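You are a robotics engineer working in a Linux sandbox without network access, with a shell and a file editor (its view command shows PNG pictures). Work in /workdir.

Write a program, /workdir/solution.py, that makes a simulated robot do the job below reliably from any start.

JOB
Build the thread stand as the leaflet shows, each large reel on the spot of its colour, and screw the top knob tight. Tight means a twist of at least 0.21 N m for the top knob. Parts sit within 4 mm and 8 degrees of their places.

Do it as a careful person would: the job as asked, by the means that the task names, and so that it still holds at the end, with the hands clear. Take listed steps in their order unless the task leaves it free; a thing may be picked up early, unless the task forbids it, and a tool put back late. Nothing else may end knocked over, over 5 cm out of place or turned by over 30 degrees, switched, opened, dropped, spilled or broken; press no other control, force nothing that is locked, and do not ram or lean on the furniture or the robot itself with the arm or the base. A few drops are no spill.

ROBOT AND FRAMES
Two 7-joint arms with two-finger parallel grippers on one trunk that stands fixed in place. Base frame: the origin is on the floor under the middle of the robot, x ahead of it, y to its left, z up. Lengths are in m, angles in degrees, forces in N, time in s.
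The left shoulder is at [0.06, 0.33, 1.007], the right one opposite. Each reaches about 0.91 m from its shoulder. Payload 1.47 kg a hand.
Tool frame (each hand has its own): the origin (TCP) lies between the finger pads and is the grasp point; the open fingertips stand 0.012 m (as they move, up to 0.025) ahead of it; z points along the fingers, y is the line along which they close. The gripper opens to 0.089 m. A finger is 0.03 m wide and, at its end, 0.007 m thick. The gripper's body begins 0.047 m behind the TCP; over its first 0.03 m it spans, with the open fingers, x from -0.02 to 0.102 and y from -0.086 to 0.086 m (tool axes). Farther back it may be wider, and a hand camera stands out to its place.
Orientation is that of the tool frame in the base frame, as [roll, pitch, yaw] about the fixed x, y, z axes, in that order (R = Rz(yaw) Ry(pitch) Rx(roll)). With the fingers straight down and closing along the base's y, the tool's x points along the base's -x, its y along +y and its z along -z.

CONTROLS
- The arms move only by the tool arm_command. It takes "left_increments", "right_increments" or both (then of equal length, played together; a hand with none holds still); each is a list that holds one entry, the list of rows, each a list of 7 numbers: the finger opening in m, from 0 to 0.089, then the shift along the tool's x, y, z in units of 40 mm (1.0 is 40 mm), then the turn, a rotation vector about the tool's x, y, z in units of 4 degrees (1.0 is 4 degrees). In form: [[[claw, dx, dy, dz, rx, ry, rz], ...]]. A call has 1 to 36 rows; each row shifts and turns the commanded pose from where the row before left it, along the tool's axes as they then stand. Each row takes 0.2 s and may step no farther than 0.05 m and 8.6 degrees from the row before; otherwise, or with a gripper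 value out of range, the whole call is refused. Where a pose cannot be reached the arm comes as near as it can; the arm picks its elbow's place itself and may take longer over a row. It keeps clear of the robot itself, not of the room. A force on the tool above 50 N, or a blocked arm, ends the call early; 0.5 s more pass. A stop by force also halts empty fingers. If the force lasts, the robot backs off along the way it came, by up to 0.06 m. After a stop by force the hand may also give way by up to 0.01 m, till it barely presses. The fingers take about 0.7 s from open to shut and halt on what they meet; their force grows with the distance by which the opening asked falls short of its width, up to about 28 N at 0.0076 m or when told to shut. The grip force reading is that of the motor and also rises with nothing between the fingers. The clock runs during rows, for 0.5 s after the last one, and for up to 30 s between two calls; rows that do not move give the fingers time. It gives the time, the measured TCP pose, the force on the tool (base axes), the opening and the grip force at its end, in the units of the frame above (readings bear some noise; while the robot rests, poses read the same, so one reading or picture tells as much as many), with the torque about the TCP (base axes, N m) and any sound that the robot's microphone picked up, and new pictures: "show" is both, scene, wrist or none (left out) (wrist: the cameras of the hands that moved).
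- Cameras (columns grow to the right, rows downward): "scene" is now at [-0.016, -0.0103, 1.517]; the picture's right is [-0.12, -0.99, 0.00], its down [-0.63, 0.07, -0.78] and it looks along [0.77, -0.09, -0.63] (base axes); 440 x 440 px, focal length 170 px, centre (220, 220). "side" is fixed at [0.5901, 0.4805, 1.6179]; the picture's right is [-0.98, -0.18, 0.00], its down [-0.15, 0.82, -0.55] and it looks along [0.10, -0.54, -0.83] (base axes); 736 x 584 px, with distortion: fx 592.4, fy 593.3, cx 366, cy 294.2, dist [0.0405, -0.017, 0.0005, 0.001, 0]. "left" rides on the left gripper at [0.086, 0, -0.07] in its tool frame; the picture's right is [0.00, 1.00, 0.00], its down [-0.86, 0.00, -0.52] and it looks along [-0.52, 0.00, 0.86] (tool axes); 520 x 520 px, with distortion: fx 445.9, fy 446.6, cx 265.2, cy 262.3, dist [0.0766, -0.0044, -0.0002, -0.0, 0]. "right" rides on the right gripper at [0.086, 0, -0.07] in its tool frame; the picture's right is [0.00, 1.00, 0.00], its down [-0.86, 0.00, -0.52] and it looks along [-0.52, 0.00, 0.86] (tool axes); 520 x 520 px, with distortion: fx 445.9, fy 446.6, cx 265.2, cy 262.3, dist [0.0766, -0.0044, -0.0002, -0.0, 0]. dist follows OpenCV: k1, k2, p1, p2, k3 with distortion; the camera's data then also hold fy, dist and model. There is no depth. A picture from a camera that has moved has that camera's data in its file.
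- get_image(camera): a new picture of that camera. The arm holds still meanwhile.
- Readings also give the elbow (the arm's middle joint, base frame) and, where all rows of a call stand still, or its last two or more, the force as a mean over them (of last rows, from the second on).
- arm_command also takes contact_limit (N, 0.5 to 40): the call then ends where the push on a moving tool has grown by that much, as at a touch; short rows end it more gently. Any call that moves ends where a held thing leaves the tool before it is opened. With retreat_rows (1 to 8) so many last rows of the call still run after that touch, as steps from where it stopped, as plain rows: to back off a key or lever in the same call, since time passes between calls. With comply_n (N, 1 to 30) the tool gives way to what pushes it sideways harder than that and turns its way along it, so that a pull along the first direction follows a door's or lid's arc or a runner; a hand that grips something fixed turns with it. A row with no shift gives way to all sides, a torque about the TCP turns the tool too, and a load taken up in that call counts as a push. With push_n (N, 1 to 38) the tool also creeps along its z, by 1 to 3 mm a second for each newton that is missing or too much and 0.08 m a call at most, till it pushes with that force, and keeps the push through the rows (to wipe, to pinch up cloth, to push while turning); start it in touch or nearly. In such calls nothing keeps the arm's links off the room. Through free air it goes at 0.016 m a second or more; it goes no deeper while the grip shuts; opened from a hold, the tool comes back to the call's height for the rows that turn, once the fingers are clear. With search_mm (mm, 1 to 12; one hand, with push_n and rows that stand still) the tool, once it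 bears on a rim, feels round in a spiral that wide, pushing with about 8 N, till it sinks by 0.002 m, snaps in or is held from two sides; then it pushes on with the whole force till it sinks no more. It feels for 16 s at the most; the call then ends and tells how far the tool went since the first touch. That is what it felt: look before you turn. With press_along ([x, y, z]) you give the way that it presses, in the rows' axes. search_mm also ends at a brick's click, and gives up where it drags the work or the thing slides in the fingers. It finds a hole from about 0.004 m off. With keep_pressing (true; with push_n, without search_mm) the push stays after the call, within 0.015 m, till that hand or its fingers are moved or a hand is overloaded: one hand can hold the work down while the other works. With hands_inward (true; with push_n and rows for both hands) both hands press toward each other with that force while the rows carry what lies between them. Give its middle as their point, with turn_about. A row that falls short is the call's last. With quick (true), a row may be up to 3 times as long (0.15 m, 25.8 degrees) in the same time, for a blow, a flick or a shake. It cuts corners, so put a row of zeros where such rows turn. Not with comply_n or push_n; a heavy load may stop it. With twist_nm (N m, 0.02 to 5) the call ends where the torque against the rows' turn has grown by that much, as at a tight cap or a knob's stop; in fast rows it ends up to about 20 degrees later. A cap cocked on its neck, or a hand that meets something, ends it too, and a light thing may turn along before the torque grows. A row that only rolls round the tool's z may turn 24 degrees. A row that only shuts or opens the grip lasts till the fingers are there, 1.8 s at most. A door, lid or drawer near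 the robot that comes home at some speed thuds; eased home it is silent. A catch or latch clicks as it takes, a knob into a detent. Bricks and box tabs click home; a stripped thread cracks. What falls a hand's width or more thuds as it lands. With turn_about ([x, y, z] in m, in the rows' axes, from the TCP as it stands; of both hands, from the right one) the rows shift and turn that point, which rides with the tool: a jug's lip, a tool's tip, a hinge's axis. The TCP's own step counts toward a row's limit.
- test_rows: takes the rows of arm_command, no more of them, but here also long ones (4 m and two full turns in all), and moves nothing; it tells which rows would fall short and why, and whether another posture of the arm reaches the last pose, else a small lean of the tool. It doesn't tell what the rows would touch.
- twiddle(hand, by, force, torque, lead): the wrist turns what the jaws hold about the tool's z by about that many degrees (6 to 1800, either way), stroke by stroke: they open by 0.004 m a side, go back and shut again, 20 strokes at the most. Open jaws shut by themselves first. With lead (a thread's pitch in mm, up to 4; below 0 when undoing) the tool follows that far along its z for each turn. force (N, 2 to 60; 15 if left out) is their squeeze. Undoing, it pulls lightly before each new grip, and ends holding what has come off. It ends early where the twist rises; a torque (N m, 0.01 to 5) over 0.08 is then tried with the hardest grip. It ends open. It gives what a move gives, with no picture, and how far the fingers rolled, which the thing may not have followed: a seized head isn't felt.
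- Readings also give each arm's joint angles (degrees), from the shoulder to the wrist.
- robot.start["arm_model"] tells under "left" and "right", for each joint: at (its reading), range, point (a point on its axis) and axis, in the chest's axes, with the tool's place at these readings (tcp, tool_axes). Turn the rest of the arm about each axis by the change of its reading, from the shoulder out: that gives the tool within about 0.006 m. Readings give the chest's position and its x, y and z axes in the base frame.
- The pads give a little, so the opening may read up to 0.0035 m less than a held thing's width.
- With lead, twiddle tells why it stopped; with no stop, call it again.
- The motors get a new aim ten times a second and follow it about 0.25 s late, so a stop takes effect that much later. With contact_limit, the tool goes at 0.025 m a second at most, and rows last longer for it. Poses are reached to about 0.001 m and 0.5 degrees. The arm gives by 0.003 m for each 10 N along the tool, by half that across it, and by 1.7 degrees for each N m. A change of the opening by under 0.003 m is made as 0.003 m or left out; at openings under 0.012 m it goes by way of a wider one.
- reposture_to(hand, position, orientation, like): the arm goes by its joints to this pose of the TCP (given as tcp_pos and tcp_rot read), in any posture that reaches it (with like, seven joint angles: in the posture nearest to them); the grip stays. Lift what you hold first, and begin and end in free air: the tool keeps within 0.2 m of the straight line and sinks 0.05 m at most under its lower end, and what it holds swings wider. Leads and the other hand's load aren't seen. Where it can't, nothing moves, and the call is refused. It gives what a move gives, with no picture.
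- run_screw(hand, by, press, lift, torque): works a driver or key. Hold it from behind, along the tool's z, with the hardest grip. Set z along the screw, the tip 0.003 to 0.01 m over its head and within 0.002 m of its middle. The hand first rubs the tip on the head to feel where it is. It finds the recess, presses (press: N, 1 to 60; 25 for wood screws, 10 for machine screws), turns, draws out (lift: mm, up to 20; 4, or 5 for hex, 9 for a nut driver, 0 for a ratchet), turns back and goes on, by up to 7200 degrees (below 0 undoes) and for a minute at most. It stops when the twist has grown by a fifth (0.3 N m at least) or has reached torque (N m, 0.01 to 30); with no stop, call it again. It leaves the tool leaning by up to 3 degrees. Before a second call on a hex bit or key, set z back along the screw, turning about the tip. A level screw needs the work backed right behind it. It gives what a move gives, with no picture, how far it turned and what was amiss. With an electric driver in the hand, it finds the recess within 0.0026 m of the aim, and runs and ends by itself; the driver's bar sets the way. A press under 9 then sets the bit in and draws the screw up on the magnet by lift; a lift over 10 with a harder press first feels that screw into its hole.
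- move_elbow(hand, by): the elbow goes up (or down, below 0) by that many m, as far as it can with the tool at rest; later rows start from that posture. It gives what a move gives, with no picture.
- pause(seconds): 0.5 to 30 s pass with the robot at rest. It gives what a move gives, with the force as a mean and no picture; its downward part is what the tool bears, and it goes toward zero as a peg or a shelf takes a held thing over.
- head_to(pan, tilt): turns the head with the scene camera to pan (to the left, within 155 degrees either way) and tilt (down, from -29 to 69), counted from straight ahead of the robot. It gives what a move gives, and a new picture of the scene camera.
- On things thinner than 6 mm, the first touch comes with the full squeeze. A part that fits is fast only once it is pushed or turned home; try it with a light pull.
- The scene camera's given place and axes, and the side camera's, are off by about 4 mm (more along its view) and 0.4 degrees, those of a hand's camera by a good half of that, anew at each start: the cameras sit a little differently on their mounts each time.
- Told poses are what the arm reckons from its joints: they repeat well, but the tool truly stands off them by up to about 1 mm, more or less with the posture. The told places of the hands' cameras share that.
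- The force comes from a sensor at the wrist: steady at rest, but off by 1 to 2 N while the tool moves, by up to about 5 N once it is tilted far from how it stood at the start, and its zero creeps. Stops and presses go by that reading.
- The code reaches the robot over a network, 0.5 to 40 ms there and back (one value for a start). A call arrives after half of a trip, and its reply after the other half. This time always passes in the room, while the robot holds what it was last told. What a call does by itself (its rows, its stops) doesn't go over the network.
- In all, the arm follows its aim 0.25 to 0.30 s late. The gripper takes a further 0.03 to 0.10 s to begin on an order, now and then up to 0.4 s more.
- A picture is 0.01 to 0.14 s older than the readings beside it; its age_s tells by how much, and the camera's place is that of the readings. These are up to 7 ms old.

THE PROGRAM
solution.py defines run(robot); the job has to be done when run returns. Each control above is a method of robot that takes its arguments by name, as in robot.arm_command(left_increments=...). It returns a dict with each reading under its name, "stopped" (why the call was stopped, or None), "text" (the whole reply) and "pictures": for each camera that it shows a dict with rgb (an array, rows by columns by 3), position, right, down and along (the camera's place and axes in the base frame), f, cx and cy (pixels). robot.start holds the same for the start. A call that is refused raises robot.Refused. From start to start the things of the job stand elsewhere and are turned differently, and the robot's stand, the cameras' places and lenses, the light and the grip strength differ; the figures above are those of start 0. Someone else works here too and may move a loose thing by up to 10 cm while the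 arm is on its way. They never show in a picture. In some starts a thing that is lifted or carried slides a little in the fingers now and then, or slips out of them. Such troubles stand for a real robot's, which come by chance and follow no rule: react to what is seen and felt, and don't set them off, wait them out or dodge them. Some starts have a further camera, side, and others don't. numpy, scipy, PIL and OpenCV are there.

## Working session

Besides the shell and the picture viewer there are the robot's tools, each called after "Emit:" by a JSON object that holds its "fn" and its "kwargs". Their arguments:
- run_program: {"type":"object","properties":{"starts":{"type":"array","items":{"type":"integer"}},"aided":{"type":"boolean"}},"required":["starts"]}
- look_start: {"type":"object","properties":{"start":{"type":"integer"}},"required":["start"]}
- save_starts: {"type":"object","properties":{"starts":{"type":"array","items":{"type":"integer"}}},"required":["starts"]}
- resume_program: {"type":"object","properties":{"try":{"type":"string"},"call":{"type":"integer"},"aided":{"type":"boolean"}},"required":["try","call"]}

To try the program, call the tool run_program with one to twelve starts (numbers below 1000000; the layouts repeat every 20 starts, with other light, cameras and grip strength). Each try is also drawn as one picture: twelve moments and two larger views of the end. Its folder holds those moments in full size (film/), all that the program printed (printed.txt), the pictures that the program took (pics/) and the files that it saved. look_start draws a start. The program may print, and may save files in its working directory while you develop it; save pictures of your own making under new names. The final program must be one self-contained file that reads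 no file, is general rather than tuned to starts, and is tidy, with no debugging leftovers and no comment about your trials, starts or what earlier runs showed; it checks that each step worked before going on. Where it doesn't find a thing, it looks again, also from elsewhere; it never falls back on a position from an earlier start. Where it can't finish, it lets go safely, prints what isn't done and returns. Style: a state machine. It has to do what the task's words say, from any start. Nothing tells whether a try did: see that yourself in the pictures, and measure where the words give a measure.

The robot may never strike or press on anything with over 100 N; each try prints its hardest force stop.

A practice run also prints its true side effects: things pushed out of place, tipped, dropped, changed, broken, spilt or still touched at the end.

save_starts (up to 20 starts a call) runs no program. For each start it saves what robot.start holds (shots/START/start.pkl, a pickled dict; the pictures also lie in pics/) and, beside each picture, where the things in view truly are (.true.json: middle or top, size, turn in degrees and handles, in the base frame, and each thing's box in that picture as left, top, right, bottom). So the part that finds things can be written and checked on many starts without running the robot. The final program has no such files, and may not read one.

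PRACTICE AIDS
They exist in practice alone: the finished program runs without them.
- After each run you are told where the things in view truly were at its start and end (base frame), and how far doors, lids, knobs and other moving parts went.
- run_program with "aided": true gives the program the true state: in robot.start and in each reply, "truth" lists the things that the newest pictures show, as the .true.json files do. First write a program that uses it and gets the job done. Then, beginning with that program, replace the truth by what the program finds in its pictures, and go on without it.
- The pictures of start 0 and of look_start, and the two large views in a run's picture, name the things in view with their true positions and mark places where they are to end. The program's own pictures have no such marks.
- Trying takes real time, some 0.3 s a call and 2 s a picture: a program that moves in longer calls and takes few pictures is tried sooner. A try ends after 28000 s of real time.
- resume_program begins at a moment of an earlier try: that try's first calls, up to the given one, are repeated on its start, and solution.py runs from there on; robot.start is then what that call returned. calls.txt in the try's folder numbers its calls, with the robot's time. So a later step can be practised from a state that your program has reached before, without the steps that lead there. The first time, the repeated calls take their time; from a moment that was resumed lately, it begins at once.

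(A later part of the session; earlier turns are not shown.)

View /workdir/work/side_0.png

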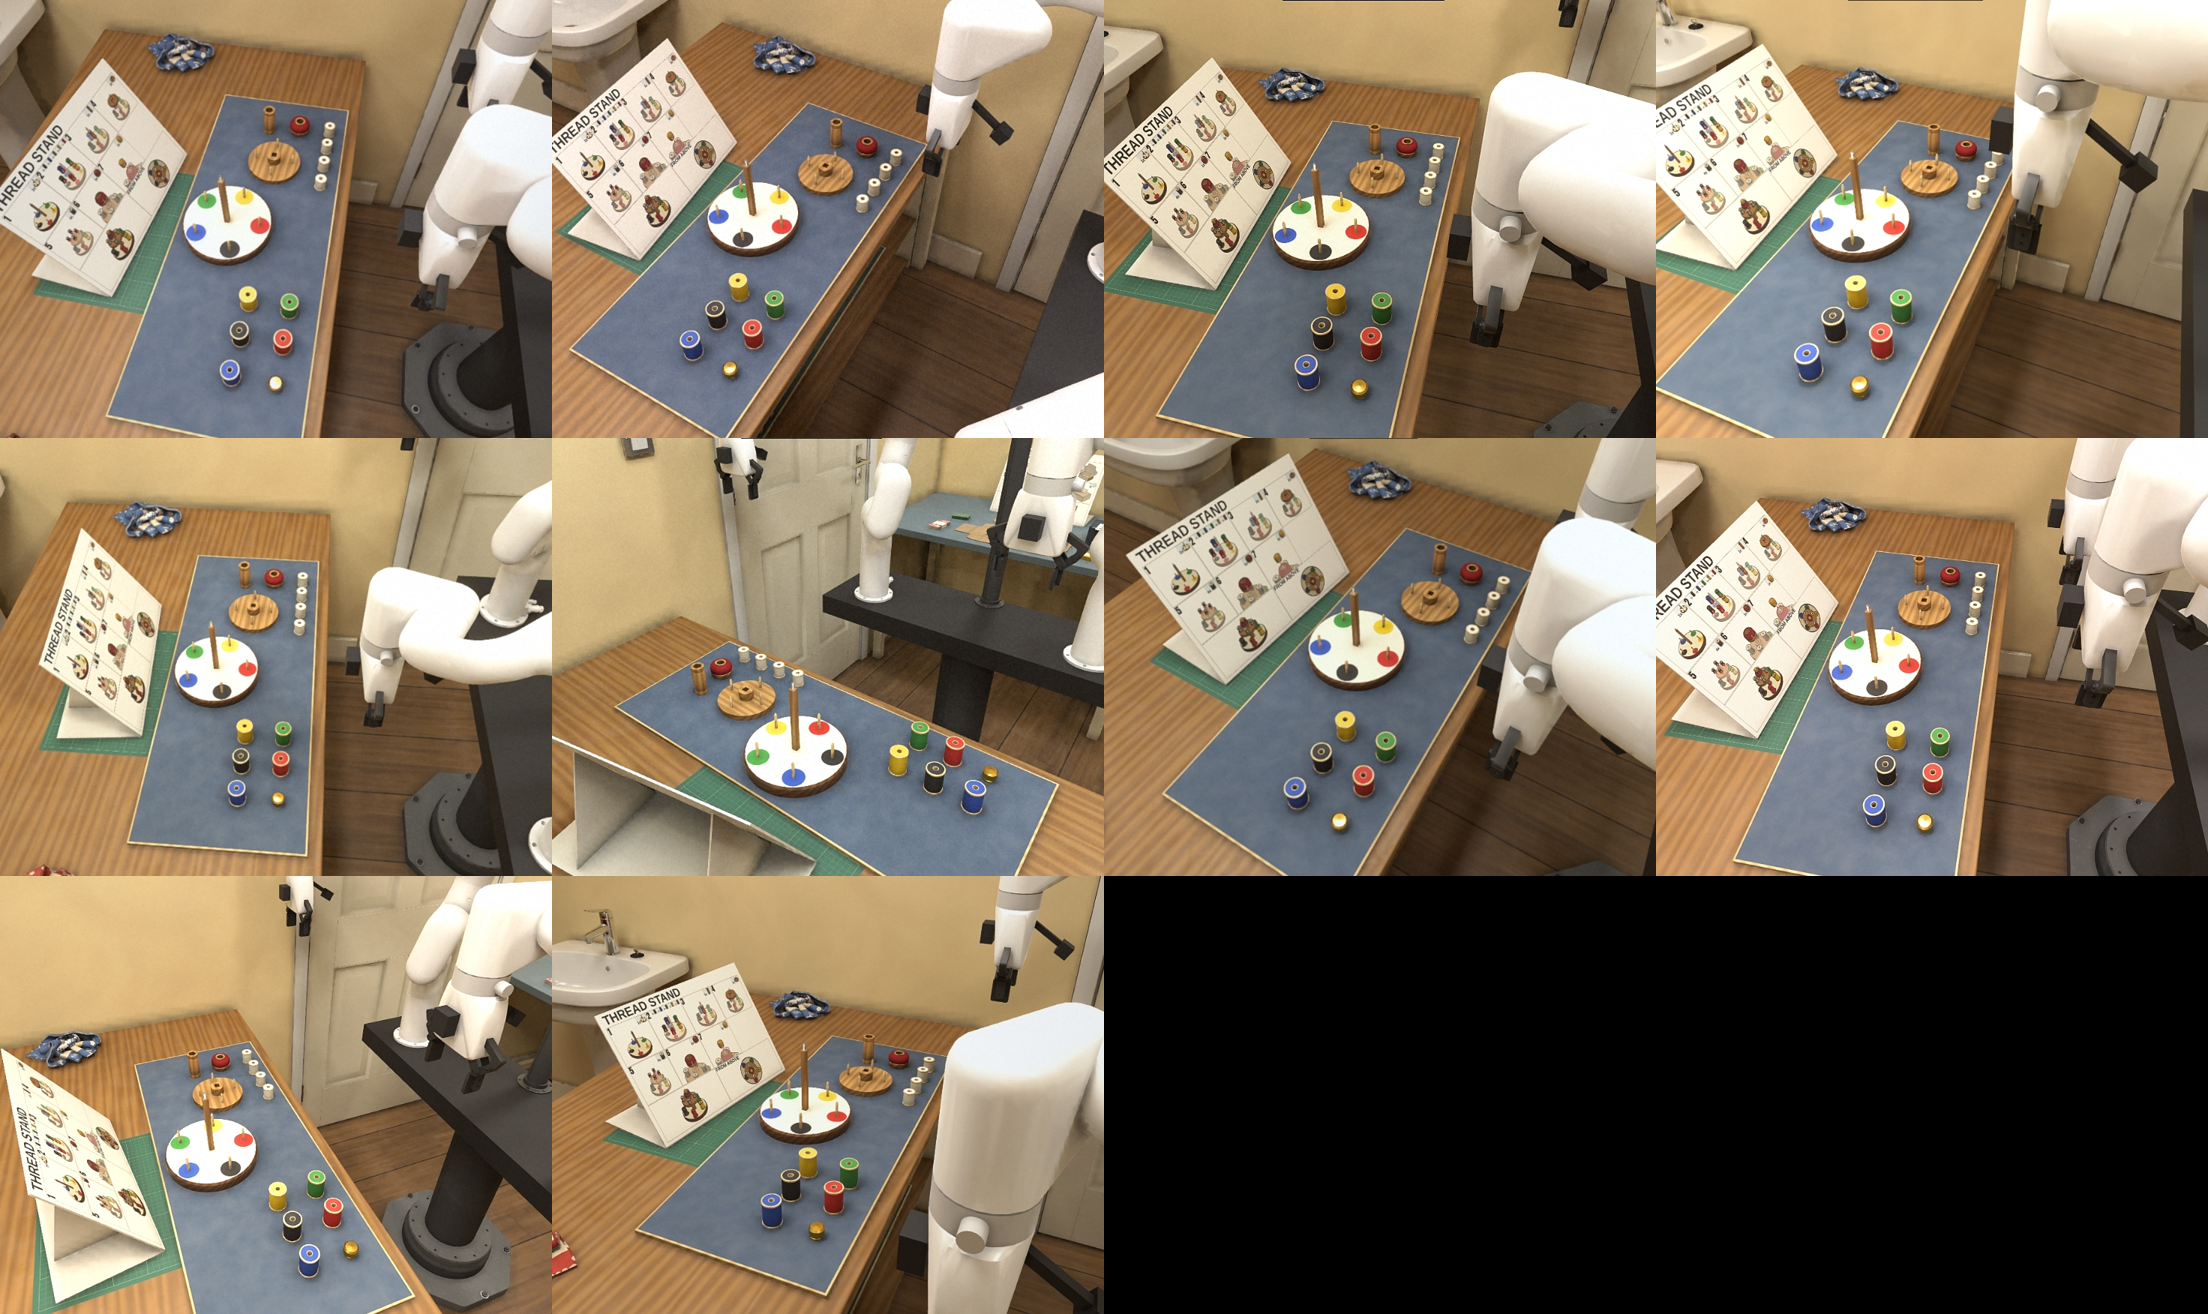

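```bash
cd /workdir; python3 -c "
import json,glob,pickle,collections
C=collections.defaultdict(list)
for s in range(20):
    T={}
    for f in glob.glob(f'shots/{s}/pics/*.true.json'):
        d=json.load(open(f))
        for t in d['things']:
            T[(t['name'],tuple(t['centre']),tuple(t['size']),t['yaw'])]=t
    d=pickle.load(open(f'shots/{s}/start.pkl','rb'))
    print('start',s,d['left_tcp_pos'],d['right_tcp_pos'],d['chest position'],d['head pan, tilt'], d['left_joint angles'],d['right_joint angles'], {c:round(p['f']) for c,p in d['pictures'].items()})
    for k in T: C[k].append(s)
for k,v in sorted(C.items()): print(k,v)
"
```

```text
start 0 [0.4349, 0.1587, 1.0578] [0.3762, -0.1092, 1.1011] [-0.0002, 0.0001, 1.0072] [-6.8, 39.0] [40.0, -13.5, -13.7, 115.8, -3.2, 77.4, -152.5] [51.0, -18.2, -13.2, 112.8, -4.1, 84.9, -141.1] {'scene': 170, 'right': 446, 'left': 446, 'side': 592}
start 1 [0.344, 0.6124, 1.0088] [0.4348, -0.1587, 1.0305] [-0.0001, -0.0001, 1.007] [-9.2, 39.3] [-41.4, -14.7, -3.1, 125.3, -0.8, 69.4, 135.9] [83.0, -21.7, -50.2, 119.5, -17.0, 75.4, -140.7] {'scene': 197, 'right': 446, 'left': 446, 'side': 778}
start 2 [0.4608, 0.2699, 1.0139] [0.3619, -0.5936, 1.0507] [-0.0001, 0.0001, 1.0068] [-4.8, 46.7] [83.0, -34.1, -60.3, 122.0, -29.8, 78.3, -145.7] [-51.0, -15.5, 8.6, 119.0, 2.4, 76.2, 136.8] {'scene': 220, 'right': 446, 'left': 446, 'side': 668}
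start 3 [0.4319, 0.1658, 1.0635] [0.4392, -0.147, 1.068] [-0.0, -0.0001, 1.007] [-8.3, 34.5] [66.1, -18.1, -36.1, 115.6, -10.7, 79.4, -146.6] [86.5, -20.0, -51.3, 112.0, -15.7, 81.1, -140.4] {'scene': 209, 'right': 446, 'left': 446, 'side': 655}
start 4 [0.4638, 0.2097, 1.037] [0.362, -0.5925, 1.0896] [0.0001, 0.0, 1.0071] [-4.3, 37.2] [72.8, -18.2, -49.1, 117.0, -14.2, 75.5, -151.6] [-51.2, -15.3, 8.7, 112.5, 2.3, 82.6, 136.9] {'scene': 218, 'right': 446, 'left': 446, 'side': 778}
start 5 [0.4473, 0.2218, 1.0869] [0.3616, -0.5934, 1.0957] [-0.0, 0.0, 1.0069] [-7.6, 37.4] [63.3, -20.1, -39.3, 112.2, -12.6, 83.7, -152.8] [-51.3, -15.1, 8.6, 111.3, 2.2, 83.6, 136.9] {'scene': 197, 'right': 446, 'left': 446, 'side': 660}
start 6 [0.4307, 0.1696, 1.0417] [0.4445, -0.1272, 1.0279] [0.0001, -0.0001, 1.0069] [-5.2, 34.3] [39.6, -15.0, -14.3, 119.7, -3.9, 75.0, -153.2] [47.0, -8.9, -17.9, 116.0, -2.9, 72.5, -149.9] {'scene': 216, 'right': 446, 'left': 446, 'side': 647}
start 7 [0.4305, 0.1701, 1.0703] [0.4316, -0.1673, 0.9945] [0.0, 0.0, 1.007] [0.0, 39.0] [39.4, -15.1, -13.8, 115.1, -3.7, 79.7, -153.3] [82.9, -22.9, -52.1, 125.6, -19.1, 70.1, -140.1] {'scene': 170, 'right': 446, 'left': 446, 'side': 602}
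start 8 [0.4206, 0.193, 1.0553] [0.3618, -0.5932, 1.0468] [-0.0, -0.0001, 1.0071] [3.1, 48.7] [38.6, -18.9, -15.1, 120.8, -4.9, 77.5, -154.6] [-51.0, -15.4, 8.7, 119.6, 2.4, 75.7, 136.8] {'scene': 181, 'right': 446, 'left': 446, 'side': 586}
start 9 [0.3444, 0.6122, 1.0242] [0.4299, -0.1711, 1.0711] [-0.0001, -0.0, 1.0071] [2.5, 53.2] [-53.8, -15.2, 8.0, 123.1, 2.2, 71.9, 133.2] [84.1, -25.2, -49.0, 114.5, -18.9, 83.0, -139.6] {'scene': 185, 'right': 446, 'left': 446, 'side': 778}
start 10 [0.4274, 0.1779, 1.0067] [0.4367, -0.1543, 1.0682] [0.0001, -0.0, 1.007] [-8.7, 39.4] [38.8, -15.7, -14.7, 126.0, -4.2, 69.2, -153.9] [85.9, -21.7, -50.7, 112.9, -16.8, 81.5, -140.1] {'scene': 185, 'right': 446, 'left': 446, 'side': 558}
start 11 [0.4019, 0.2304, 1.0918] [0.3745, -0.1145, 1.0827] [-0.0001, 0.0001, 1.007] [-4.2, 46.7] [35.9, -24.5, -15.2, 119.3, -6.3, 84.5, -157.3] [47.8, -19.2, -11.0, 116.9, -3.6, 82.0, -142.1] {'scene': 217, 'right': 446, 'left': 446, 'side': 576}
start 12 [0.3533, 0.1692, 1.0929] [0.3621, -0.5936, 1.0997] [0.0, -0.0, 1.0071] [-9.9, 56.8] [61.3, -30.9, -23.7, 122.0, -11.9, 86.9, -138.6] [-51.2, -15.0, 8.6, 110.6, 2.2, 84.2, 136.9] {'scene': 186, 'right': 446, 'left': 446, 'side': 762}
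start 13 [0.4293, 0.1729, 1.0429] [0.5508, -0.2584, 1.002] [-0.0002, 0.0002, 1.007] [-11.4, 41.8] [39.5, -15.7, -14.5, 120.1, -4.0, 75.1, -153.4] [-66.5, 30.1, 90.0, 104.9, -31.0, 77.1, -148.9] {'scene': 176, 'right': 446, 'left': 446, 'side': 658}
start 14 [0.4278, 0.1759, 1.0521] [0.3614, -0.5936, 1.0395] [-0.0001, -0.0001, 1.0072] [-8.0, 35.9] [39.4, -16.2, -14.5, 119.0, -4.1, 76.7, -153.6] [-51.0, -15.4, 8.7, 120.7, 2.3, 74.5, 136.8] {'scene': 205, 'right': 446, 'left': 446, 'side': 720}
start 15 [0.3585, 0.1582, 1.1035] [0.4339, -0.1603, 1.046] [0.0, 0.0, 1.0072] [-4.3, 36.0] [61.1, -28.3, -23.0, 118.7, -10.7, 87.7, -138.9] [85.7, -23.4, -51.3, 117.3, -18.5, 78.5, -139.3] {'scene': 225, 'right': 446, 'left': 446, 'side': 634}
start 16 [0.4904, 0.2651, 1.01] [0.3676, -0.1353, 1.0844] [-0.0, -0.0001, 1.0069] [-10.3, 52.4] [78.0, -18.9, -61.8, 118.0, -17.6, 71.9, -156.9] [60.0, -24.2, -21.7, 119.3, -8.8, 83.4, -139.0] {'scene': 201, 'right': 446, 'left': 446, 'side': 600}
start 17 [0.424, 0.1854, 1.057] [0.444, -0.1306, 1.0193] [-0.0001, -0.0001, 1.007] [-4.1, 45.1] [38.9, -17.7, -14.7, 119.6, -4.5, 77.6, -154.2] [54.1, -9.6, -24.8, 117.7, -4.3, 71.1, -149.0] {'scene': 222, 'right': 446, 'left': 446, 'side': 592}
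start 18 [0.4289, 0.1748, 1.0744] [0.3766, -0.1062, 1.085] [-0.0001, 0.0001, 1.0071] [-4.0, 49.3] [58.6, -18.1, -30.2, 115.0, -9.2, 80.8, -148.9] [56.9, -18.5, -18.0, 115.3, -5.6, 82.5, -139.5] {'scene': 191, 'right': 446, 'left': 446, 'side': 637}
start 19 [0.3582, 0.1582, 1.0938] [0.4218, -0.1906, 1.0795] [0.0001, 0.0001, 1.007] [-3.7, 44.4] [61.4, -28.8, -23.3, 120.6, -11.1, 86.2, -138.6] [81.6, -29.0, -46.7, 115.6, -20.6, 85.4, -139.3] {'scene': 176, 'right': 446, 'left': 446, 'side': 674}
('black cotton reel', (0.71, 0.205, 0.774), (0.036, 0.036, 0.05), -90.0) [0, 1, 2, 3, 4, 5, 6, 7, 8, 9, 10, 11, 12, 13, 14, 15, 16, 17, 18, 19]
('blue cotton reel', (0.71, 0.28, 0.774), (0.036, 0.036, 0.05), -90.0) [0, 1, 2, 3, 4, 5, 6, 7, 8, 9, 10, 11, 12, 13, 14, 15, 16, 17, 18, 19]
('blue felt board', (0.74, -0.05, 0.744), (0.88, 0.36, 0.009), -90.0) [1, 6, 7, 13, 15, 17]
('green cotton reel', (0.625, 0.13, 0.774), (0.036, 0.036, 0.05), -90.0) [0, 1, 2, 3, 4, 5, 6, 7, 8, 9, 10, 11, 12, 13, 14, 15, 16, 17, 18, 19]
('red cotton reel', (0.625, 0.205, 0.774), (0.036, 0.036, 0.05), -90.0) [0, 1, 2, 3, 4, 5, 6, 7, 8, 9, 10, 11, 12, 13, 14, 15, 16, 17, 18, 19]
('red pincushion', (0.685, -0.385, 0.767), (0.054, 0.054, 0.036), -90.0) [0, 1, 2, 3, 4, 5, 6, 7, 8, 9, 10, 11, 12, 13, 14, 15, 16, 17, 18, 19]
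('small cream reel', (0.605, -0.385, 0.766), (0.028, 0.028, 0.034), -90.0) [0, 1, 2, 3, 4, 5, 6, 7, 8, 9, 10, 11, 12, 13, 14, 15, 16, 17, 18, 19]
('small cream reel', (0.605, -0.325, 0.766), (0.028, 0.028, 0.034), -90.0) [0, 1, 2, 3, 4, 5, 6, 7, 8, 9, 10, 11, 12, 13, 14, 15, 16, 17, 18, 19]
('small cream reel', (0.605, -0.265, 0.766), (0.028, 0.028, 0.034), -90.0) [0, 1, 2, 3, 4, 5, 6, 7, 8, 9, 10, 11, 12, 13, 14, 15, 16, 17, 18, 19]
('small cream reel', (0.605, -0.205, 0.766), (0.028, 0.028, 0.034), -90.0) [0, 1, 2, 3, 4, 5, 6, 7, 8, 9, 10, 11, 12, 13, 14, 15, 16, 17, 18, 19]
('thread stand base', (0.8, -0.05, 0.842), (0.208, 0.208, 0.186), -90.0) [6, 13, 17]
('top knob', (0.625, 0.28, 0.76), (0.028, 0.028, 0.022), -90.0) [0, 1, 2, 3, 4, 5, 6, 7, 8, 9, 10, 11, 12, 13, 14, 15, 16, 17, 18, 19]
('turned column', (0.765, -0.37, 0.786), (0.03, 0.03, 0.075), -90.0) [0, 1, 2, 3, 4, 5, 6, 7, 8, 9, 10, 11, 12, 13, 14, 15, 16, 17, 18, 19]
('upper tier', (0.73, -0.255, 0.772), (0.131, 0.131, 0.046), -90.0) [0, 1, 2, 3, 4, 5, 6, 7, 8, 9, 10, 11, 12, 13, 14, 15, 16, 17, 18, 19]
('yellow cotton reel', (0.71, 0.13, 0.774), (0.036, 0.036, 0.05), -90.0) [0, 1, 2, 3, 4, 5, 6, 7, 8, 9, 10, 11, 12, 13, 14, 15, 16, 17, 18, 19]
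```

Emit:
{"fn": "look_start", "kwargs": {"start": 6}}

```text
t: 0.0
left_tcp_pos: [0.4307, 0.1696, 1.0417]
left_tcp_rot: [179.8, 0.0, 179.9]
left_ft_force: [0.0, 0.0, 0.0]
left_ft_torque: [0.0, 0.0, 0.0]
left_finger_gap: 0.0887
left_grip_force: 0.0
left_joint angles: [39.6, -15.0, -14.3, 119.7, -3.9, 75.0, -153.2]
left_elbow: [0.048, 0.357, 1.3029]
right_tcp_pos: [0.4445, -0.1272, 1.0279]
right_tcp_rot: [-180.0, 0.0, -180.0]
right_ft_force: [0.0, 0.0, 0.0]
right_ft_torque: [0.0, 0.0, 0.0]
right_finger_gap: 0.0887
right_grip_force: 0.1
right_joint angles: [47.0, -8.9, -17.9, 116.0, -2.9, 72.5, -149.9]
right_elbow: [0.0749, -0.338, 1.3041]
chest position: [0.0001, -0.0001, 1.0069]
chest axes: [[1.0, 0.0, 0.0], [0.0, 1.0, 0.0], [0.0, 0.0, 1.0]]
head pan, tilt: [-5.2, 34.3]
pictures: runs/002_start6/pics/000_scene.png, runs/002_start6/pics/000_right.png, runs/002_start6/pics/000_left.png, runs/002_start6/pics/000_side.png
```

```bash
cd /workdir; python3 -c "
from PIL import Image
im=Image.open('shots/6/pics/000_side.png').crop((10,10,350,300)).resize((1360,1160),Image.LANCZOS); im.save('work/a.png')
"; cat shots/6/pics/000_side.true.json | python3 -m json.tool | grep -A22 "stand base"
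```

```text
            "name": "thread stand base",
            "centre": [
                0.8,
                -0.05,
                0.842
            ],
            "size": [
                0.208,
                0.208,
                0.186
            ],
            "yaw": -90.0,
            "tilt": 0,
            "foot_top_z": [
                0.749,
                0.934
            ],
            "box": [
                271,
                198,
                402,
                338
            ]
```

View /workdir/work/a.png

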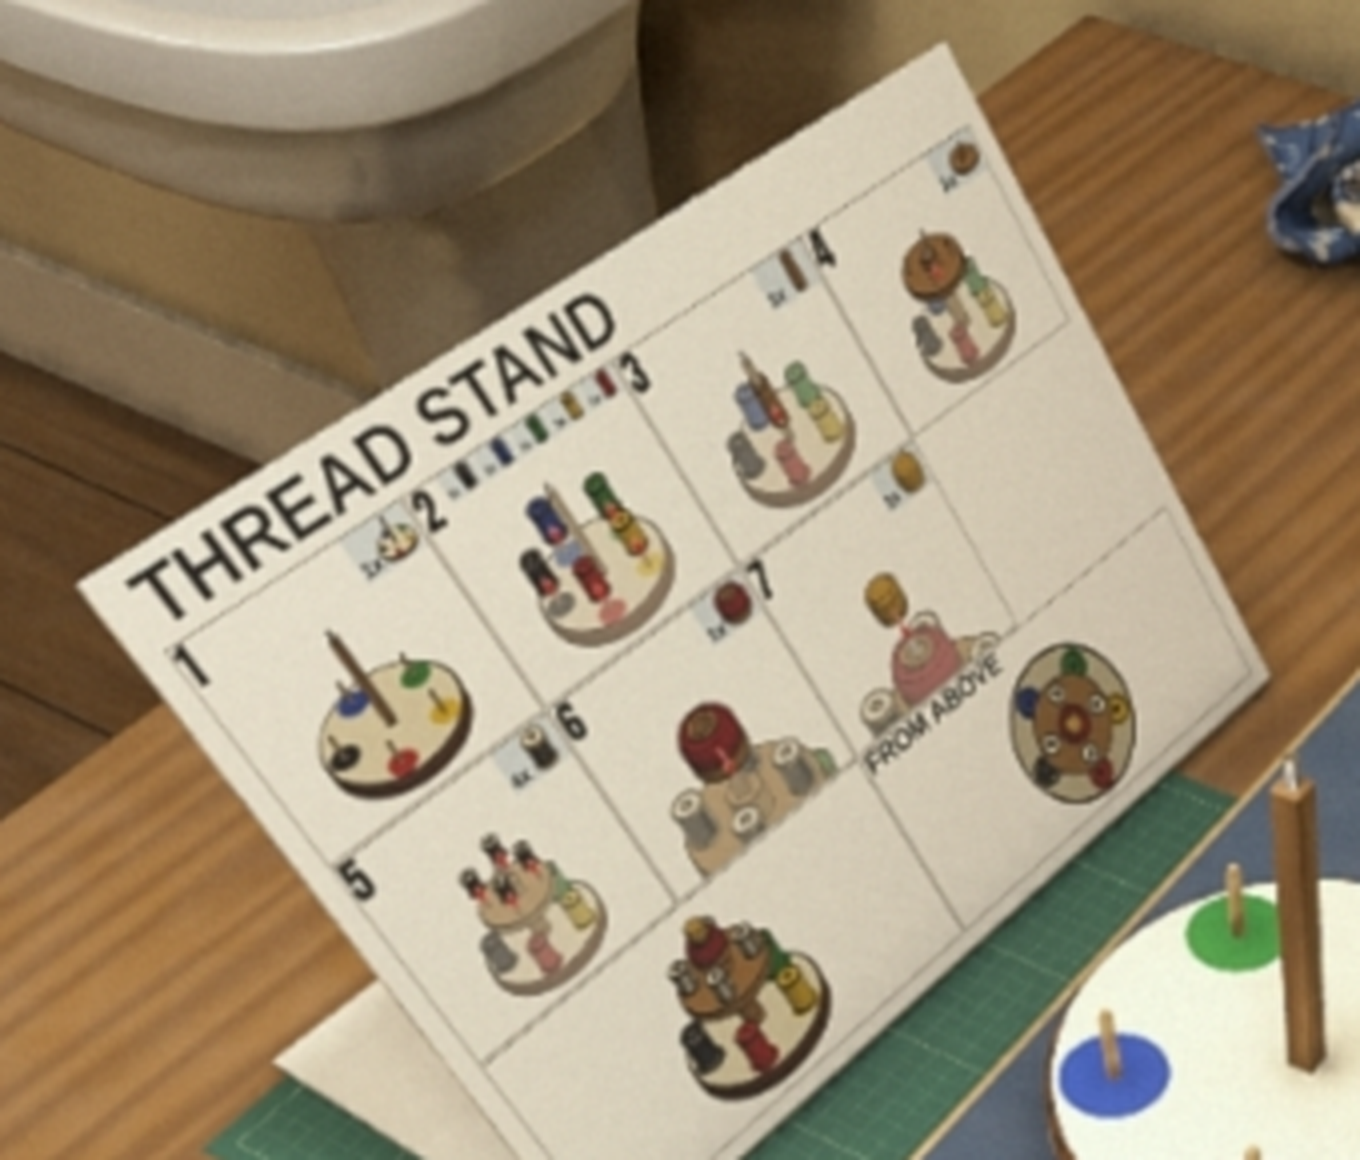

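```bash
cd /workdir; cat > work/kin0.py <<'EOF'
import pickle, numpy as np
from scipy.spatial.transform import Rotation as Rot
d=pickle.load(open('shots/0/start.pkl','rb'))
for side in ('left','right'):
    m=d['arm_model'][side]
    P=np.array(m['point']);A=np.array(m['axis'])
    print(side,[round(float(np.linalg.norm(P[i+1]-P[i])),4) for i in range(6)],np.linalg.norm(P[3]-P[0]),np.linalg.norm(np.array(m['tcp'])-P[6]))
    # zero configuration
    q=-np.radians(m['at'])
    R=np.eye(3);t=np.zeros(3)
    for i in range(7):
        print('  ',np.round(R@P[i]+t,4),np.round(R@A[i],3))
        Ri=Rot.from_rotvec(A[i]/np.linalg.norm(A[i])*q[i]).as_matrix()
        t=R@(P[i]-Ri@P[i])+t;R=R@Ri
    print('  tcp',R@np.array(m['tcp'])+t, np.round(R@np.array(m['tool_axes']).T,3))
EOF
python3 work/kin0.py
```

```text
left [0.0, 0.293, 0.0525, 0.3511, 0.0, 0.1232] 0.29765375858537385 0.14980003337783337
   [0.06 0.33 0.  ] [ 0.  0. -1.]
   [0.06 0.33 0.  ] [-0.  1.  0.]
   [0.06  0.33  0.293] [-0. -0. -1.]
   [0.1126 0.33   0.293 ] [-0.  1. -0.]
   [0.035  0.33   0.6354] [-0. -0. -1.]
   [0.035  0.33   0.6354] [ 0.  1. -0.]
   [-0.041   0.33    0.7325] [-0. -0. -1.]
  tcp [-0.04089111  0.33003736  0.88225052] [[-1. -0.  0.]
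 [ 0. -1.  0.]
 [ 0.  0.  1.]]
right [0.0, 0.293, 0.0525, 0.3512, 0.0, 0.1232] 0.29764922307978564 0.1498
   [ 0.06 -0.33  0.  ] [0. 0. 1.]
   [ 0.06 -0.33  0.  ] [0. 1. 0.]
   [ 0.06  -0.33   0.293] [-0. -0.  1.]
   [ 0.1125 -0.33    0.293 ] [0. 1. 0.]
   [ 0.0349 -0.33    0.6355] [0. 0. 1.]
   [ 0.0349 -0.33    0.6355] [ 0.  1. -0.]
   [-0.0411 -0.33    0.7325] [0. 0. 1.]
  tcp [-0.0410389  -0.32992024  0.88231596] [[-1. -0.  0.]
 [ 0. -1.  0.]
 [ 0.  0.  1.]]
```

View /workdir/runs/002_start6/pics/000_side.png

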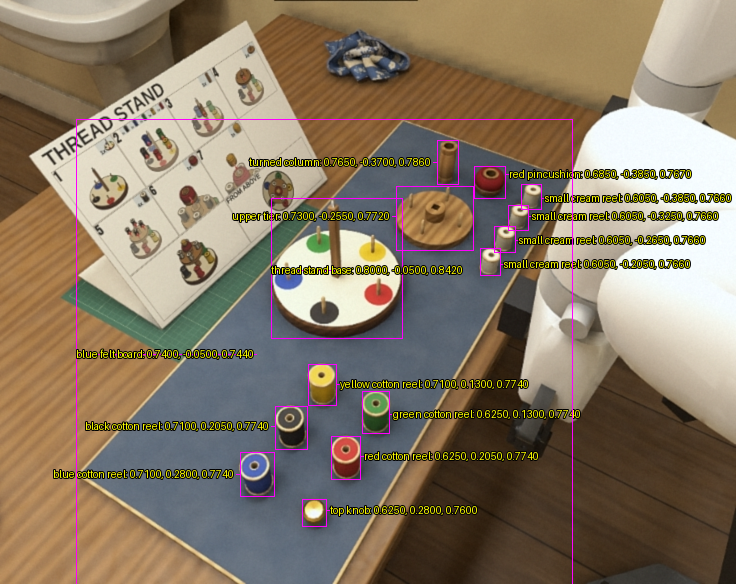

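```bash
cd /workdir; cat > work/xlib.py <<'EOF'
import numpy as np, cv2, pickle
from scipy.spatial.transform import Rotation as Rot

def rot(yaw, tilt, flip=True):
    """tool pointing down, tilted outward by tilt toward heading yaw; flip: camera on the outer/top side"""
    R = Rot.from_euler('z', yaw, degrees=True).as_matrix() @ Rot.from_euler('y', -tilt, degrees=True).as_matrix()
    return R @ (np.diag([1., -1, -1]) if flip else np.diag([-1., 1, -1]))

class X:
    def __init__(s, robot):
        s.r = robot; s.last = robot.start; s.n = 0
        s.gap = {h: 0.089 for h in ('left', 'right')}
        s.log = []
    def pose(s, h):
        return np.array(s.last[h + '_tcp_pos']), Rot.from_euler('xyz', s.last[h + '_tcp_rot'], degrees=True).as_matrix()
    def rows(s, p0, R0, p1, R1, gap, step=0.03, ang=7):
        rv = Rot.from_matrix(R0.T @ R1).as_rotvec(degrees=True)
        n = int(max(1, np.ceil(np.linalg.norm(p1 - p0) / step), np.ceil(np.linalg.norm(rv) / ang)))
        out = []; R = R0; dR = Rot.from_rotvec(rv / n, degrees=True).as_matrix()
        for i in range(n):
            out.append([float(gap)] + list(map(float, R.T @ (p1 - p0) / n / 0.04)) + list(map(float, rv / n / 4)))
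            R = R @ dR
        return out
    def cmd(s, h, rows, **k):
        s.last = s.r.arm_command(**{h + '_increments': [rows]}, **k)
        return s.last
    def move(s, h, p=None, R=None, gap=None, step=0.03, ang=7, **k):
        p0, R0 = s.pose(h)
        p = p0 if p is None else np.array(p, float); R = R0 if R is None else R
        if gap is not None: s.gap[h] = gap
        rows = s.rows(p0, R0, p, R, s.gap[h], step, ang)
        for i in range(0, len(rows), 36):
            s.cmd(h, rows[i:i + 36], **k)
            if s.last['stopped']: break
        p1, R1 = s.pose(h)
        print('move', h, 't', s.last['t'], np.round(p, 4), 'err mm', np.round((p1 - p) * 1000, 1), 'deg', round(np.degrees(Rot.from_matrix(R.T @ R1).magnitude()), 2),
              'F', s.last[h + '_ft_force'], 'T', s.last[h + '_ft_torque'], 'gap', s.last[h + '_finger_gap'], s.last[h + '_grip_force'], 'q', s.last[h + '_joint angles'], s.last['stopped'])
        return s.last
    def pic(s, h, name):
        r = s.r.get_image(camera=h)
        P = r['pictures'][h]
        pickle.dump({'pic': P, 'read': {k: v for k, v in r.items() if k != 'pictures'}}, open(name + '.pkl', 'wb'))
        return P
    def view(s, h, target, dist, yaw, tilt, name, flip=True):
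        R = rot(yaw, tilt, flip)
        along = R @ np.array([-0.5167, 0, 0.8562])
        c = np.array(target) - dist * along
        s.move(h, c - R @ np.array([0.086, 0, -0.07]), R)
        return s.pic(h, name)
EOF
cat > work/e1.py <<'EOF'
def run(robot):
    x = X(robot)
    print([a for a in dir(robot) if not a.startswith('_')])
    # leaflet with the camera on the near side
    x.move('right', [0.66, -0.12, 1.05], rot(0, 30, False))
    x.pic('right', 'leaf1')
    print(x.last['text'])
    x.move('right', [0.80, -0.05, 1.05], rot(10, 42, False))
    x.pic('right', 'leaf2')
    x.move('right', [0.5, -0.3, 1.08], rot(0, 0, False))
    for h in ('left', 'right'):
        y = 0.3 if h == 'left' else -0.3
        r = robot.reposture_to(hand=h, position=[0.55, y, 1.05], orientation=list(Rot.from_matrix(rot(0, 30)).as_euler('xyz', degrees=True)), like=[0, 0, 0, 100, 0, 50, 0])
        x.last = r
        print(r['text'])
    x.view('right', [0.70, -0.29, 0.76], 0.40, 0, 31, 'r_over')
    x.view('right', [0.73, -0.255, 0.77], 0.2, 5, 31, 'tier_top')
    x.view('right', [0.765, -0.37, 0.82], 0.14, 0, 31, 'col_top')
    x.view('right', [0.685, -0.385, 0.785], 0.16, 0, 31, 'pin_top')
    x.view('right', [0.605, -0.30, 0.785], 0.16, 0, 31, 'small_top')
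    x.move('right', [0.68, -0.2, 1.1], rot(20, 45))
    x.view('right', [0.8, -0.05, 0.77], 0.36, 20, 45, 'base_top')
    x.view('right', [0.8, -0.05, 0.92], 0.16, 20, 70, 'post_top')
    x.move('right', [0.55, -0.3, 1.05], rot(0, 30))
    x.view('left', [0.66, 0.2, 0.76], 0.35, -10, 31, 'l_over')
    x.view('left', [0.625, 0.28, 0.77], 0.15, 0, 31, 'knob_top')
    x.view('left', [0.625, 0.28, 0.77], 0.17, 0, 75, 'knob_side')
    x.move('left', [0.55, 0.3, 1.0], rot(0, 30))
    x.view('left', [0.66, 0.17, 0.8], 0.17, -10, 31, 'reels_top')
EOF
cat work/xlib.py work/e1.py > solution.py
```

```text
(no output)
```

Emit:
{"fn": "run_program", "kwargs": {"starts": [0]}}

```text
start 0: the program ran to its end; ended at 46 s after 32 calls; force stops 0; side effects: none; picture: runs/003_start0/film.png
truly, at the start (base frame, m): red cotton reel middle [0.625, 0.205, 0.774], turned -90.0 degrees; yellow cotton reel middle [0.71, 0.13, 0.774], turned -90.0 degrees; green cotton reel middle [0.625, 0.13, 0.774], turned -90.0 degrees; blue cotton reel middle [0.71, 0.28, 0.774], turned -90.0 degrees; black cotton reel middle [0.71, 0.205, 0.774], turned -90.0 degrees; turned column middle [0.765, -0.37, 0.786], turned -90.0 degrees; upper tier middle [0.73, -0.255, 0.772], turned -90.0 degrees; small cream reel middle [0.605, -0.205, 0.766], turned -90.0 degrees; small cream reel middle [0.605, -0.265, 0.766], turned -90.0 degrees; small cream reel middle [0.605, -0.325, 0.766], turned -90.0 degrees; small cream reel middle [0.605, -0.385, 0.766], turned -90.0 degrees; red pincushion middle [0.685, -0.385, 0.767], turned -90.0 degrees; top knob middle [0.625, 0.28, 0.76], turned -90.0 degrees
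truly, at the end (base frame, m): red cotton reel middle [0.625, 0.205, 0.774], turned -90.0 degrees; yellow cotton reel middle [0.71, 0.13, 0.774], turned -90.0 degrees; green cotton reel middle [0.625, 0.13, 0.774], turned -90.0 degrees; blue cotton reel middle [0.71, 0.28, 0.774], turned -90.0 degrees; black cotton reel middle [0.71, 0.205, 0.774], turned -90.0 degrees; turned column middle [0.765, -0.37, 0.786], turned -90.0 degrees; upper tier middle [0.73, -0.255, 0.772], turned -90.0 degrees; small cream reel middle [0.605, -0.205, 0.766], turned -90.0 degrees; small cream reel middle [0.605, -0.265, 0.766], turned -90.0 degrees; small cream reel middle [0.605, -0.325, 0.766], turned -90.0 degrees; small cream reel middle [0.605, -0.385, 0.766], turned -90.0 degrees; red pincushion middle [0.685, -0.385, 0.767], turned -90.0 degrees; top knob middle [0.625, 0.28, 0.76], turned -90.0 degrees; blue felt board middle [0.74, -0.05, 0.744], turned -90.0 degrees; thread stand base middle [0.8, -0.05, 0.842], turned -90.0 degrees
.0557] err mm [ 0.4 -0.2 -0.3] deg 0.36 F [0.1, -0.1, 0.1] T [-0.01, 0.01, 0.01] gap 0.0888 0.0 q [27.1, 3.5, -23.3, 110.6, -1.5, 35.5, 5.5] None
move right t 20.1 [ 0.6929 -0.2582  0.8657] err mm [-0.1  0.  -0.7] deg 0.31 F [0.2, 0.2, 0.0] T [-0.04, 0.02, 0.01] gap 0.0888 0.0 q [18.6, 24.6, -11.2, 116.3, 14.4, 8.7, -9.2] None
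move right t 22.2 [ 0.7276 -0.37    0.8557] err mm [0.3 0.6 0.2] deg 0.36 F [0.1, 0.3, -0.4] T [-0.03, -0.02, -0.01] gap 0.0888 0.2 q [4.8, 30.5, -7.6, 107.8, 21.5, 11.6, -20.3] None
move right t 23.6 [ 0.6476 -0.385   0.8407] err mm [-0.2 -0.6  0.7] deg 0.28 F [0.5, 0.5, -0.2] T [-0.07, 0.06, -0.02] gap 0.0888 0.0 q [-4.4, 20.5, 1.9, 126.3, 27.2, 2.3, -29.9] None
move right t 25.8 [ 0.5676 -0.3     0.8407] err mm [ 0.2 -0.8 -0.4] deg 0.3 F [0.2, 0.3, -0.3] T [-0.04, 0.01, -0.01] gap 0.0888 0.1 q [26.2, 10.1, -18.0, 144.3, 22.7, -4.9, -14.0] None
move right t 28.5 [ 0.68 -0.2   1.1 ] err mm [ 0.9 -0.6 -0.3] deg 0.45 F [0.0, 0.3, -0.4] T [-0.02, -0.03, -0.02] gap 0.0888 0.1 q [37.3, 2.7, -26.4, 112.1, 19.1, 21.9, -23.0] None
move right t 30.5 [ 0.7082 -0.0834  1.0092] err mm [-0.1 -0.1 -0.4] deg 0.3 F [0.7, 0.1, -0.4] T [0.0, 0.04, 0.02] gap 0.0888 0.0 q [43.3, 20.2, -22.8, 106.6, 24.8, 10.4, -17.9] None
move right t 32.0 [ 0.7398 -0.0719  0.9398] err mm [ 0.2 -0.8 -0.2] deg 0.33 F [-0.4, -0.1, -0.2] T [0.0, -0.02, -0.03] gap 0.0888 0.2 q [1.2, 42.3, 29.5, 108.6, 16.2, -40.3, -29.6] None
move right t 35.4 [ 0.55 -0.3   1.05] err mm [-0.3 -0.1  0.1] deg 0.28 F [0.5, 0.3, -0.2] T [-0.05, 0.06, -0.03] gap 0.0888 0.0 q [124.0, 31.5, -127.4, 131.2, 38.6, 42.9, -24.2] None
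move left t 36.9 [0.6236 0.2064 1.0057] err mm [0.1 0.5 1.3] deg 0.36 F [0.3, 0.0, 0.4] T [0.02, 0.04, 0.01] gap 0.0888 0.0 q [32.2, 0.4, -19.6, 122.4, -3.2, 26.0, 5.4] None
move left t 38.9 [0.5876 0.28   0.8157] err mm [-0.1 -1.2 -1.2] deg 0.33 F [0.1, -0.5, 0.4] T [0.07, 0.02, 0.05] gap 0.0888 0.1 q [19.6, 17.0, -12.5, 140.4, 3.7, -7.6, 4.5] None
move left t 40.9 [0.5525 0.28   0.7913] err mm [0.2 1.2 0.7] deg 0.3 F [0.2, -0.7, 0.8] T [0.06, 0.1, 0.12] gap 0.0888 0.0 q [18.4, 55.0, -7.3, 143.4, 12.0, -91.1, 9.9] None
move left t 43.6 [0.55 0.3  1.  ] err mm [-1.3 -0.4 -0.1] deg 0.41 F [0.3, -0.4, 0.1] T [0.06, 0.04, 0.04] gap 0.0888 0.1 q [-35.2, -19.5, 38.7, 139.0, 20.8, 27.2, -10.9] None
move left t 45.8 [0.6232 0.1765 0.8657] err mm [-0.6 -0.1 -1.4] deg 0.28 F [-0.2, 0.1, 0.1] T [0.01, -0.05, 0.02] gap 0.0888 0.0 q [-22.7, 20.9, 35.2, 124.0, -56.7, 12.9, 50.4] None
```

```bash
cd /workdir; ls runs/003_start0 runs/003_start0/pics | head -70; head -c 2500 runs/003_start0/printed.txt; cat runs/003_start0/calls.txt | head -8
```

```text
runs/003_start0:
base_top.pkl
calls.txt
col_top.pkl
film
film.png
knob_side.pkl
knob_top.pkl
l_over.pkl
leaf1.pkl
leaf2.pkl
pics
pin_top.pkl
post_top.pkl
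printed.txt
r_over.pkl
reels_top.pkl
small_top.pkl
solution.py
tier_top.pkl

runs/003_start0/pics:
000_left.json
000_left.png
000_right.json
000_right.png
000_scene.json
000_scene.png
000_side.json
000_side.png
002_right.json
002_right.png
004_right.json
004_right.png
011_right.json
011_right.png
013_right.json
013_right.png
016_right.json
016_right.png
018_right.json
018_right.png
020_right.json
020_right.png
024_right.json
024_right.png
026_right.json
026_right.png
030_left.json
030_left.png
032_left.json
032_left.png
035_left.json
035_left.png
038_left.json
038_left.png
['Refused', 'start']
move right t 2.8 [ 0.66 -0.12  1.05] err mm [ 0.  -0.7  0.2] deg 0.33 F [0.1, 0.4, -0.3] T [-0.05, -0.02, -0.03] gap 0.0888 0.1 q [40.3, 11.4, -20.1, 100.8, -9.9, 40.9, -152.4] None
t: 2.8
left_tcp_pos: [0.4349, 0.1587, 1.0578]
left_tcp_rot: [180.0, 0.0, -180.0]
left_ft_force: [0.2, -0.1, -0.1]
left_ft_torque: [0.01, 0.03, 0.0]
left_finger_gap: 0.0888
left_grip_force: 0.1
left_joint angles: [40.0, -13.5, -13.7, 115.8, -3.3, 77.4, -152.5]
left_elbow: [0.054, 0.352, 1.3042]
right_tcp_pos: [0.66, -0.1207, 1.0502]
right_tcp_rot: [179.7, 29.8, 179.8]
right_ft_force: [0.1, 0.4, -0.3]
right_ft_torque: [-0.05, -0.02, -0.03]
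right_finger_gap: 0.0888
right_grip_force: 0.1
right_joint angles: [40.3, 11.4, -20.1, 100.8, -9.9, 40.9, -152.4]
right_elbow: [0.153, -0.275, 1.2839]
right joints allow a turn about the tool's z of: [360.0, -20.0]
chest position: [-0.0002, 0.0001, 1.0072]
chest axes: [[1.0, 0.0, 0.0], [0.0, 1.0, 0.0], [0.0, 0.0, 1.0]]
head pan, tilt: [-6.8, 39.0]
move right t 4.7 [ 0.8  -0.05  1.05] err mm [ 0.   0.2 -0.8] deg 0.4 F [0.1, 0.4, -0.1] T [-0.05, 0.0, -0.03] gap 0.0888 0.1 q [31.7, 38.8, -14.5, 68.0, -0.7, 33.1, -165.8] None
move right t 8.1 [ 0.5  -0.3   1.08] err mm [-0.2 -0.8 -1.7] deg 0.44 F [0.5, 0.4, 0.0] T [-0.06, 0.09, 0.0] gap 0.0888 0.0 q [22.7, -8.1, -17.4, 107.1, -2.4, 80.3, -174.4] None
t: 12.1
left_tcp_pos: [0.5499, 0.2997, 1.0497]
left_tcp_rot: [-179.9, -29.9, -0.1]
left_ft_force: [0.1, -0.5, 0.0]
left_ft_torque: [0.08, -0.01, 0.05]
left_finger_gap: 0.0888
left_grip_force: 0.2
left_joint angles: [25.7, -19.2, -20.0, 132.9, -15.5, 36.1, 15.1]
left_elbow: [0.023, 0.3679, 1.2999]
right_tcp_pos: [0.5003, -0.3007, 1.0786]
right_tcp_rot: [-180.0, 0.3, -179.7]
right_ft_force: [0.1, 0.1, -0.1]
right_ft_torque: [-0.01, 0.02, 0.0]
right_finger_gap: 0.0888
right_grip_force: 0.0
right_joint angles: [22.7, -7.9, -17.4, 106.9, -2.4, 80.4, -174.4]
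right_elbow: [0.0751, -0.341, 1.3039]
chest position: [-0.0002, 0.0001, 1.0072]
chest axes: [[1.0, 0.0, 0.0], [0.0, 1.0, 0.0], [0.0, 0.0, 1.0]]
head pan, tilt: [-6.8, 39.0]
t: 16.5
left_tcp_pos: [0.55, 0.2996, 1.0498]
left_tcp_rot: [-179.8, -29.9, -0.1]
left_ft_force: [0.1, -0.5, 0.0]
left_ft_torque: [0.07, 0.01, 0.05]
left_finger_gap: 0.0888
left_grip_force: 0.0
left_joint angles: [25.8, -19.2, -20.1, 132.9, -15.5, 36.1, 15.1]
left_elbow: [0.023, 0.3679, 1.2999]
right_tcp_pos: [0.5502, -0.3002, 1.0503]
right_tcp_rot: [-179.9, -30.1, 0.1]
right_ft_force: [0.1, 0.4, -0.1]
right_ft_tor1 2.8 s arm_command
2 2.8 s get_image
3 4.7 s arm_command
4 4.7 s get_image
5 8.1 s arm_command
6 12.1 s reposture_to
7 16.5 s reposture_to
8 17.9 s arm_command
```

```bash
cd /workdir; cat > work/mont.py <<'EOF'
import sys, pickle, cv2, numpy as np
def load(f):
    if f.endswith('.pkl'): return pickle.load(open(f,'rb'))['pic']['rgb'][:,:,::-1]
    return cv2.imread(f)
out=sys.argv[1]; cols=int(sys.argv[2]); sz=int(sys.argv[3]); fs=sys.argv[4:]
ims=[cv2.resize(load(f),(sz,sz),interpolation=cv2.INTER_CUBIC if sz>520 else cv2.INTER_AREA) for f in fs]
for im,f in zip(ims,fs): cv2.putText(im,f.split('/')[-1][:-4],(4,14),0,0.45,(255,255,0),1)
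while len(ims)%cols: ims.append(np.zeros_like(ims[0]))
cv2.imwrite(out,np.vstack([np.hstack(ims[i:i+cols]) for i in range(0,len(ims),cols)]))
EOF
R=runs/003_start0; python3 work/mont.py work/a.png 2 900 $R/leaf1.pkl $R/leaf2.pkl; python3 work/mont.py work/b.png 4 500 $R/{r_over,tier_top,col_top,pin_top,small_top,base_top,post_top,l_over,knob_top,knob_side,reels_top}.pkl
```

```text
(no output)
```

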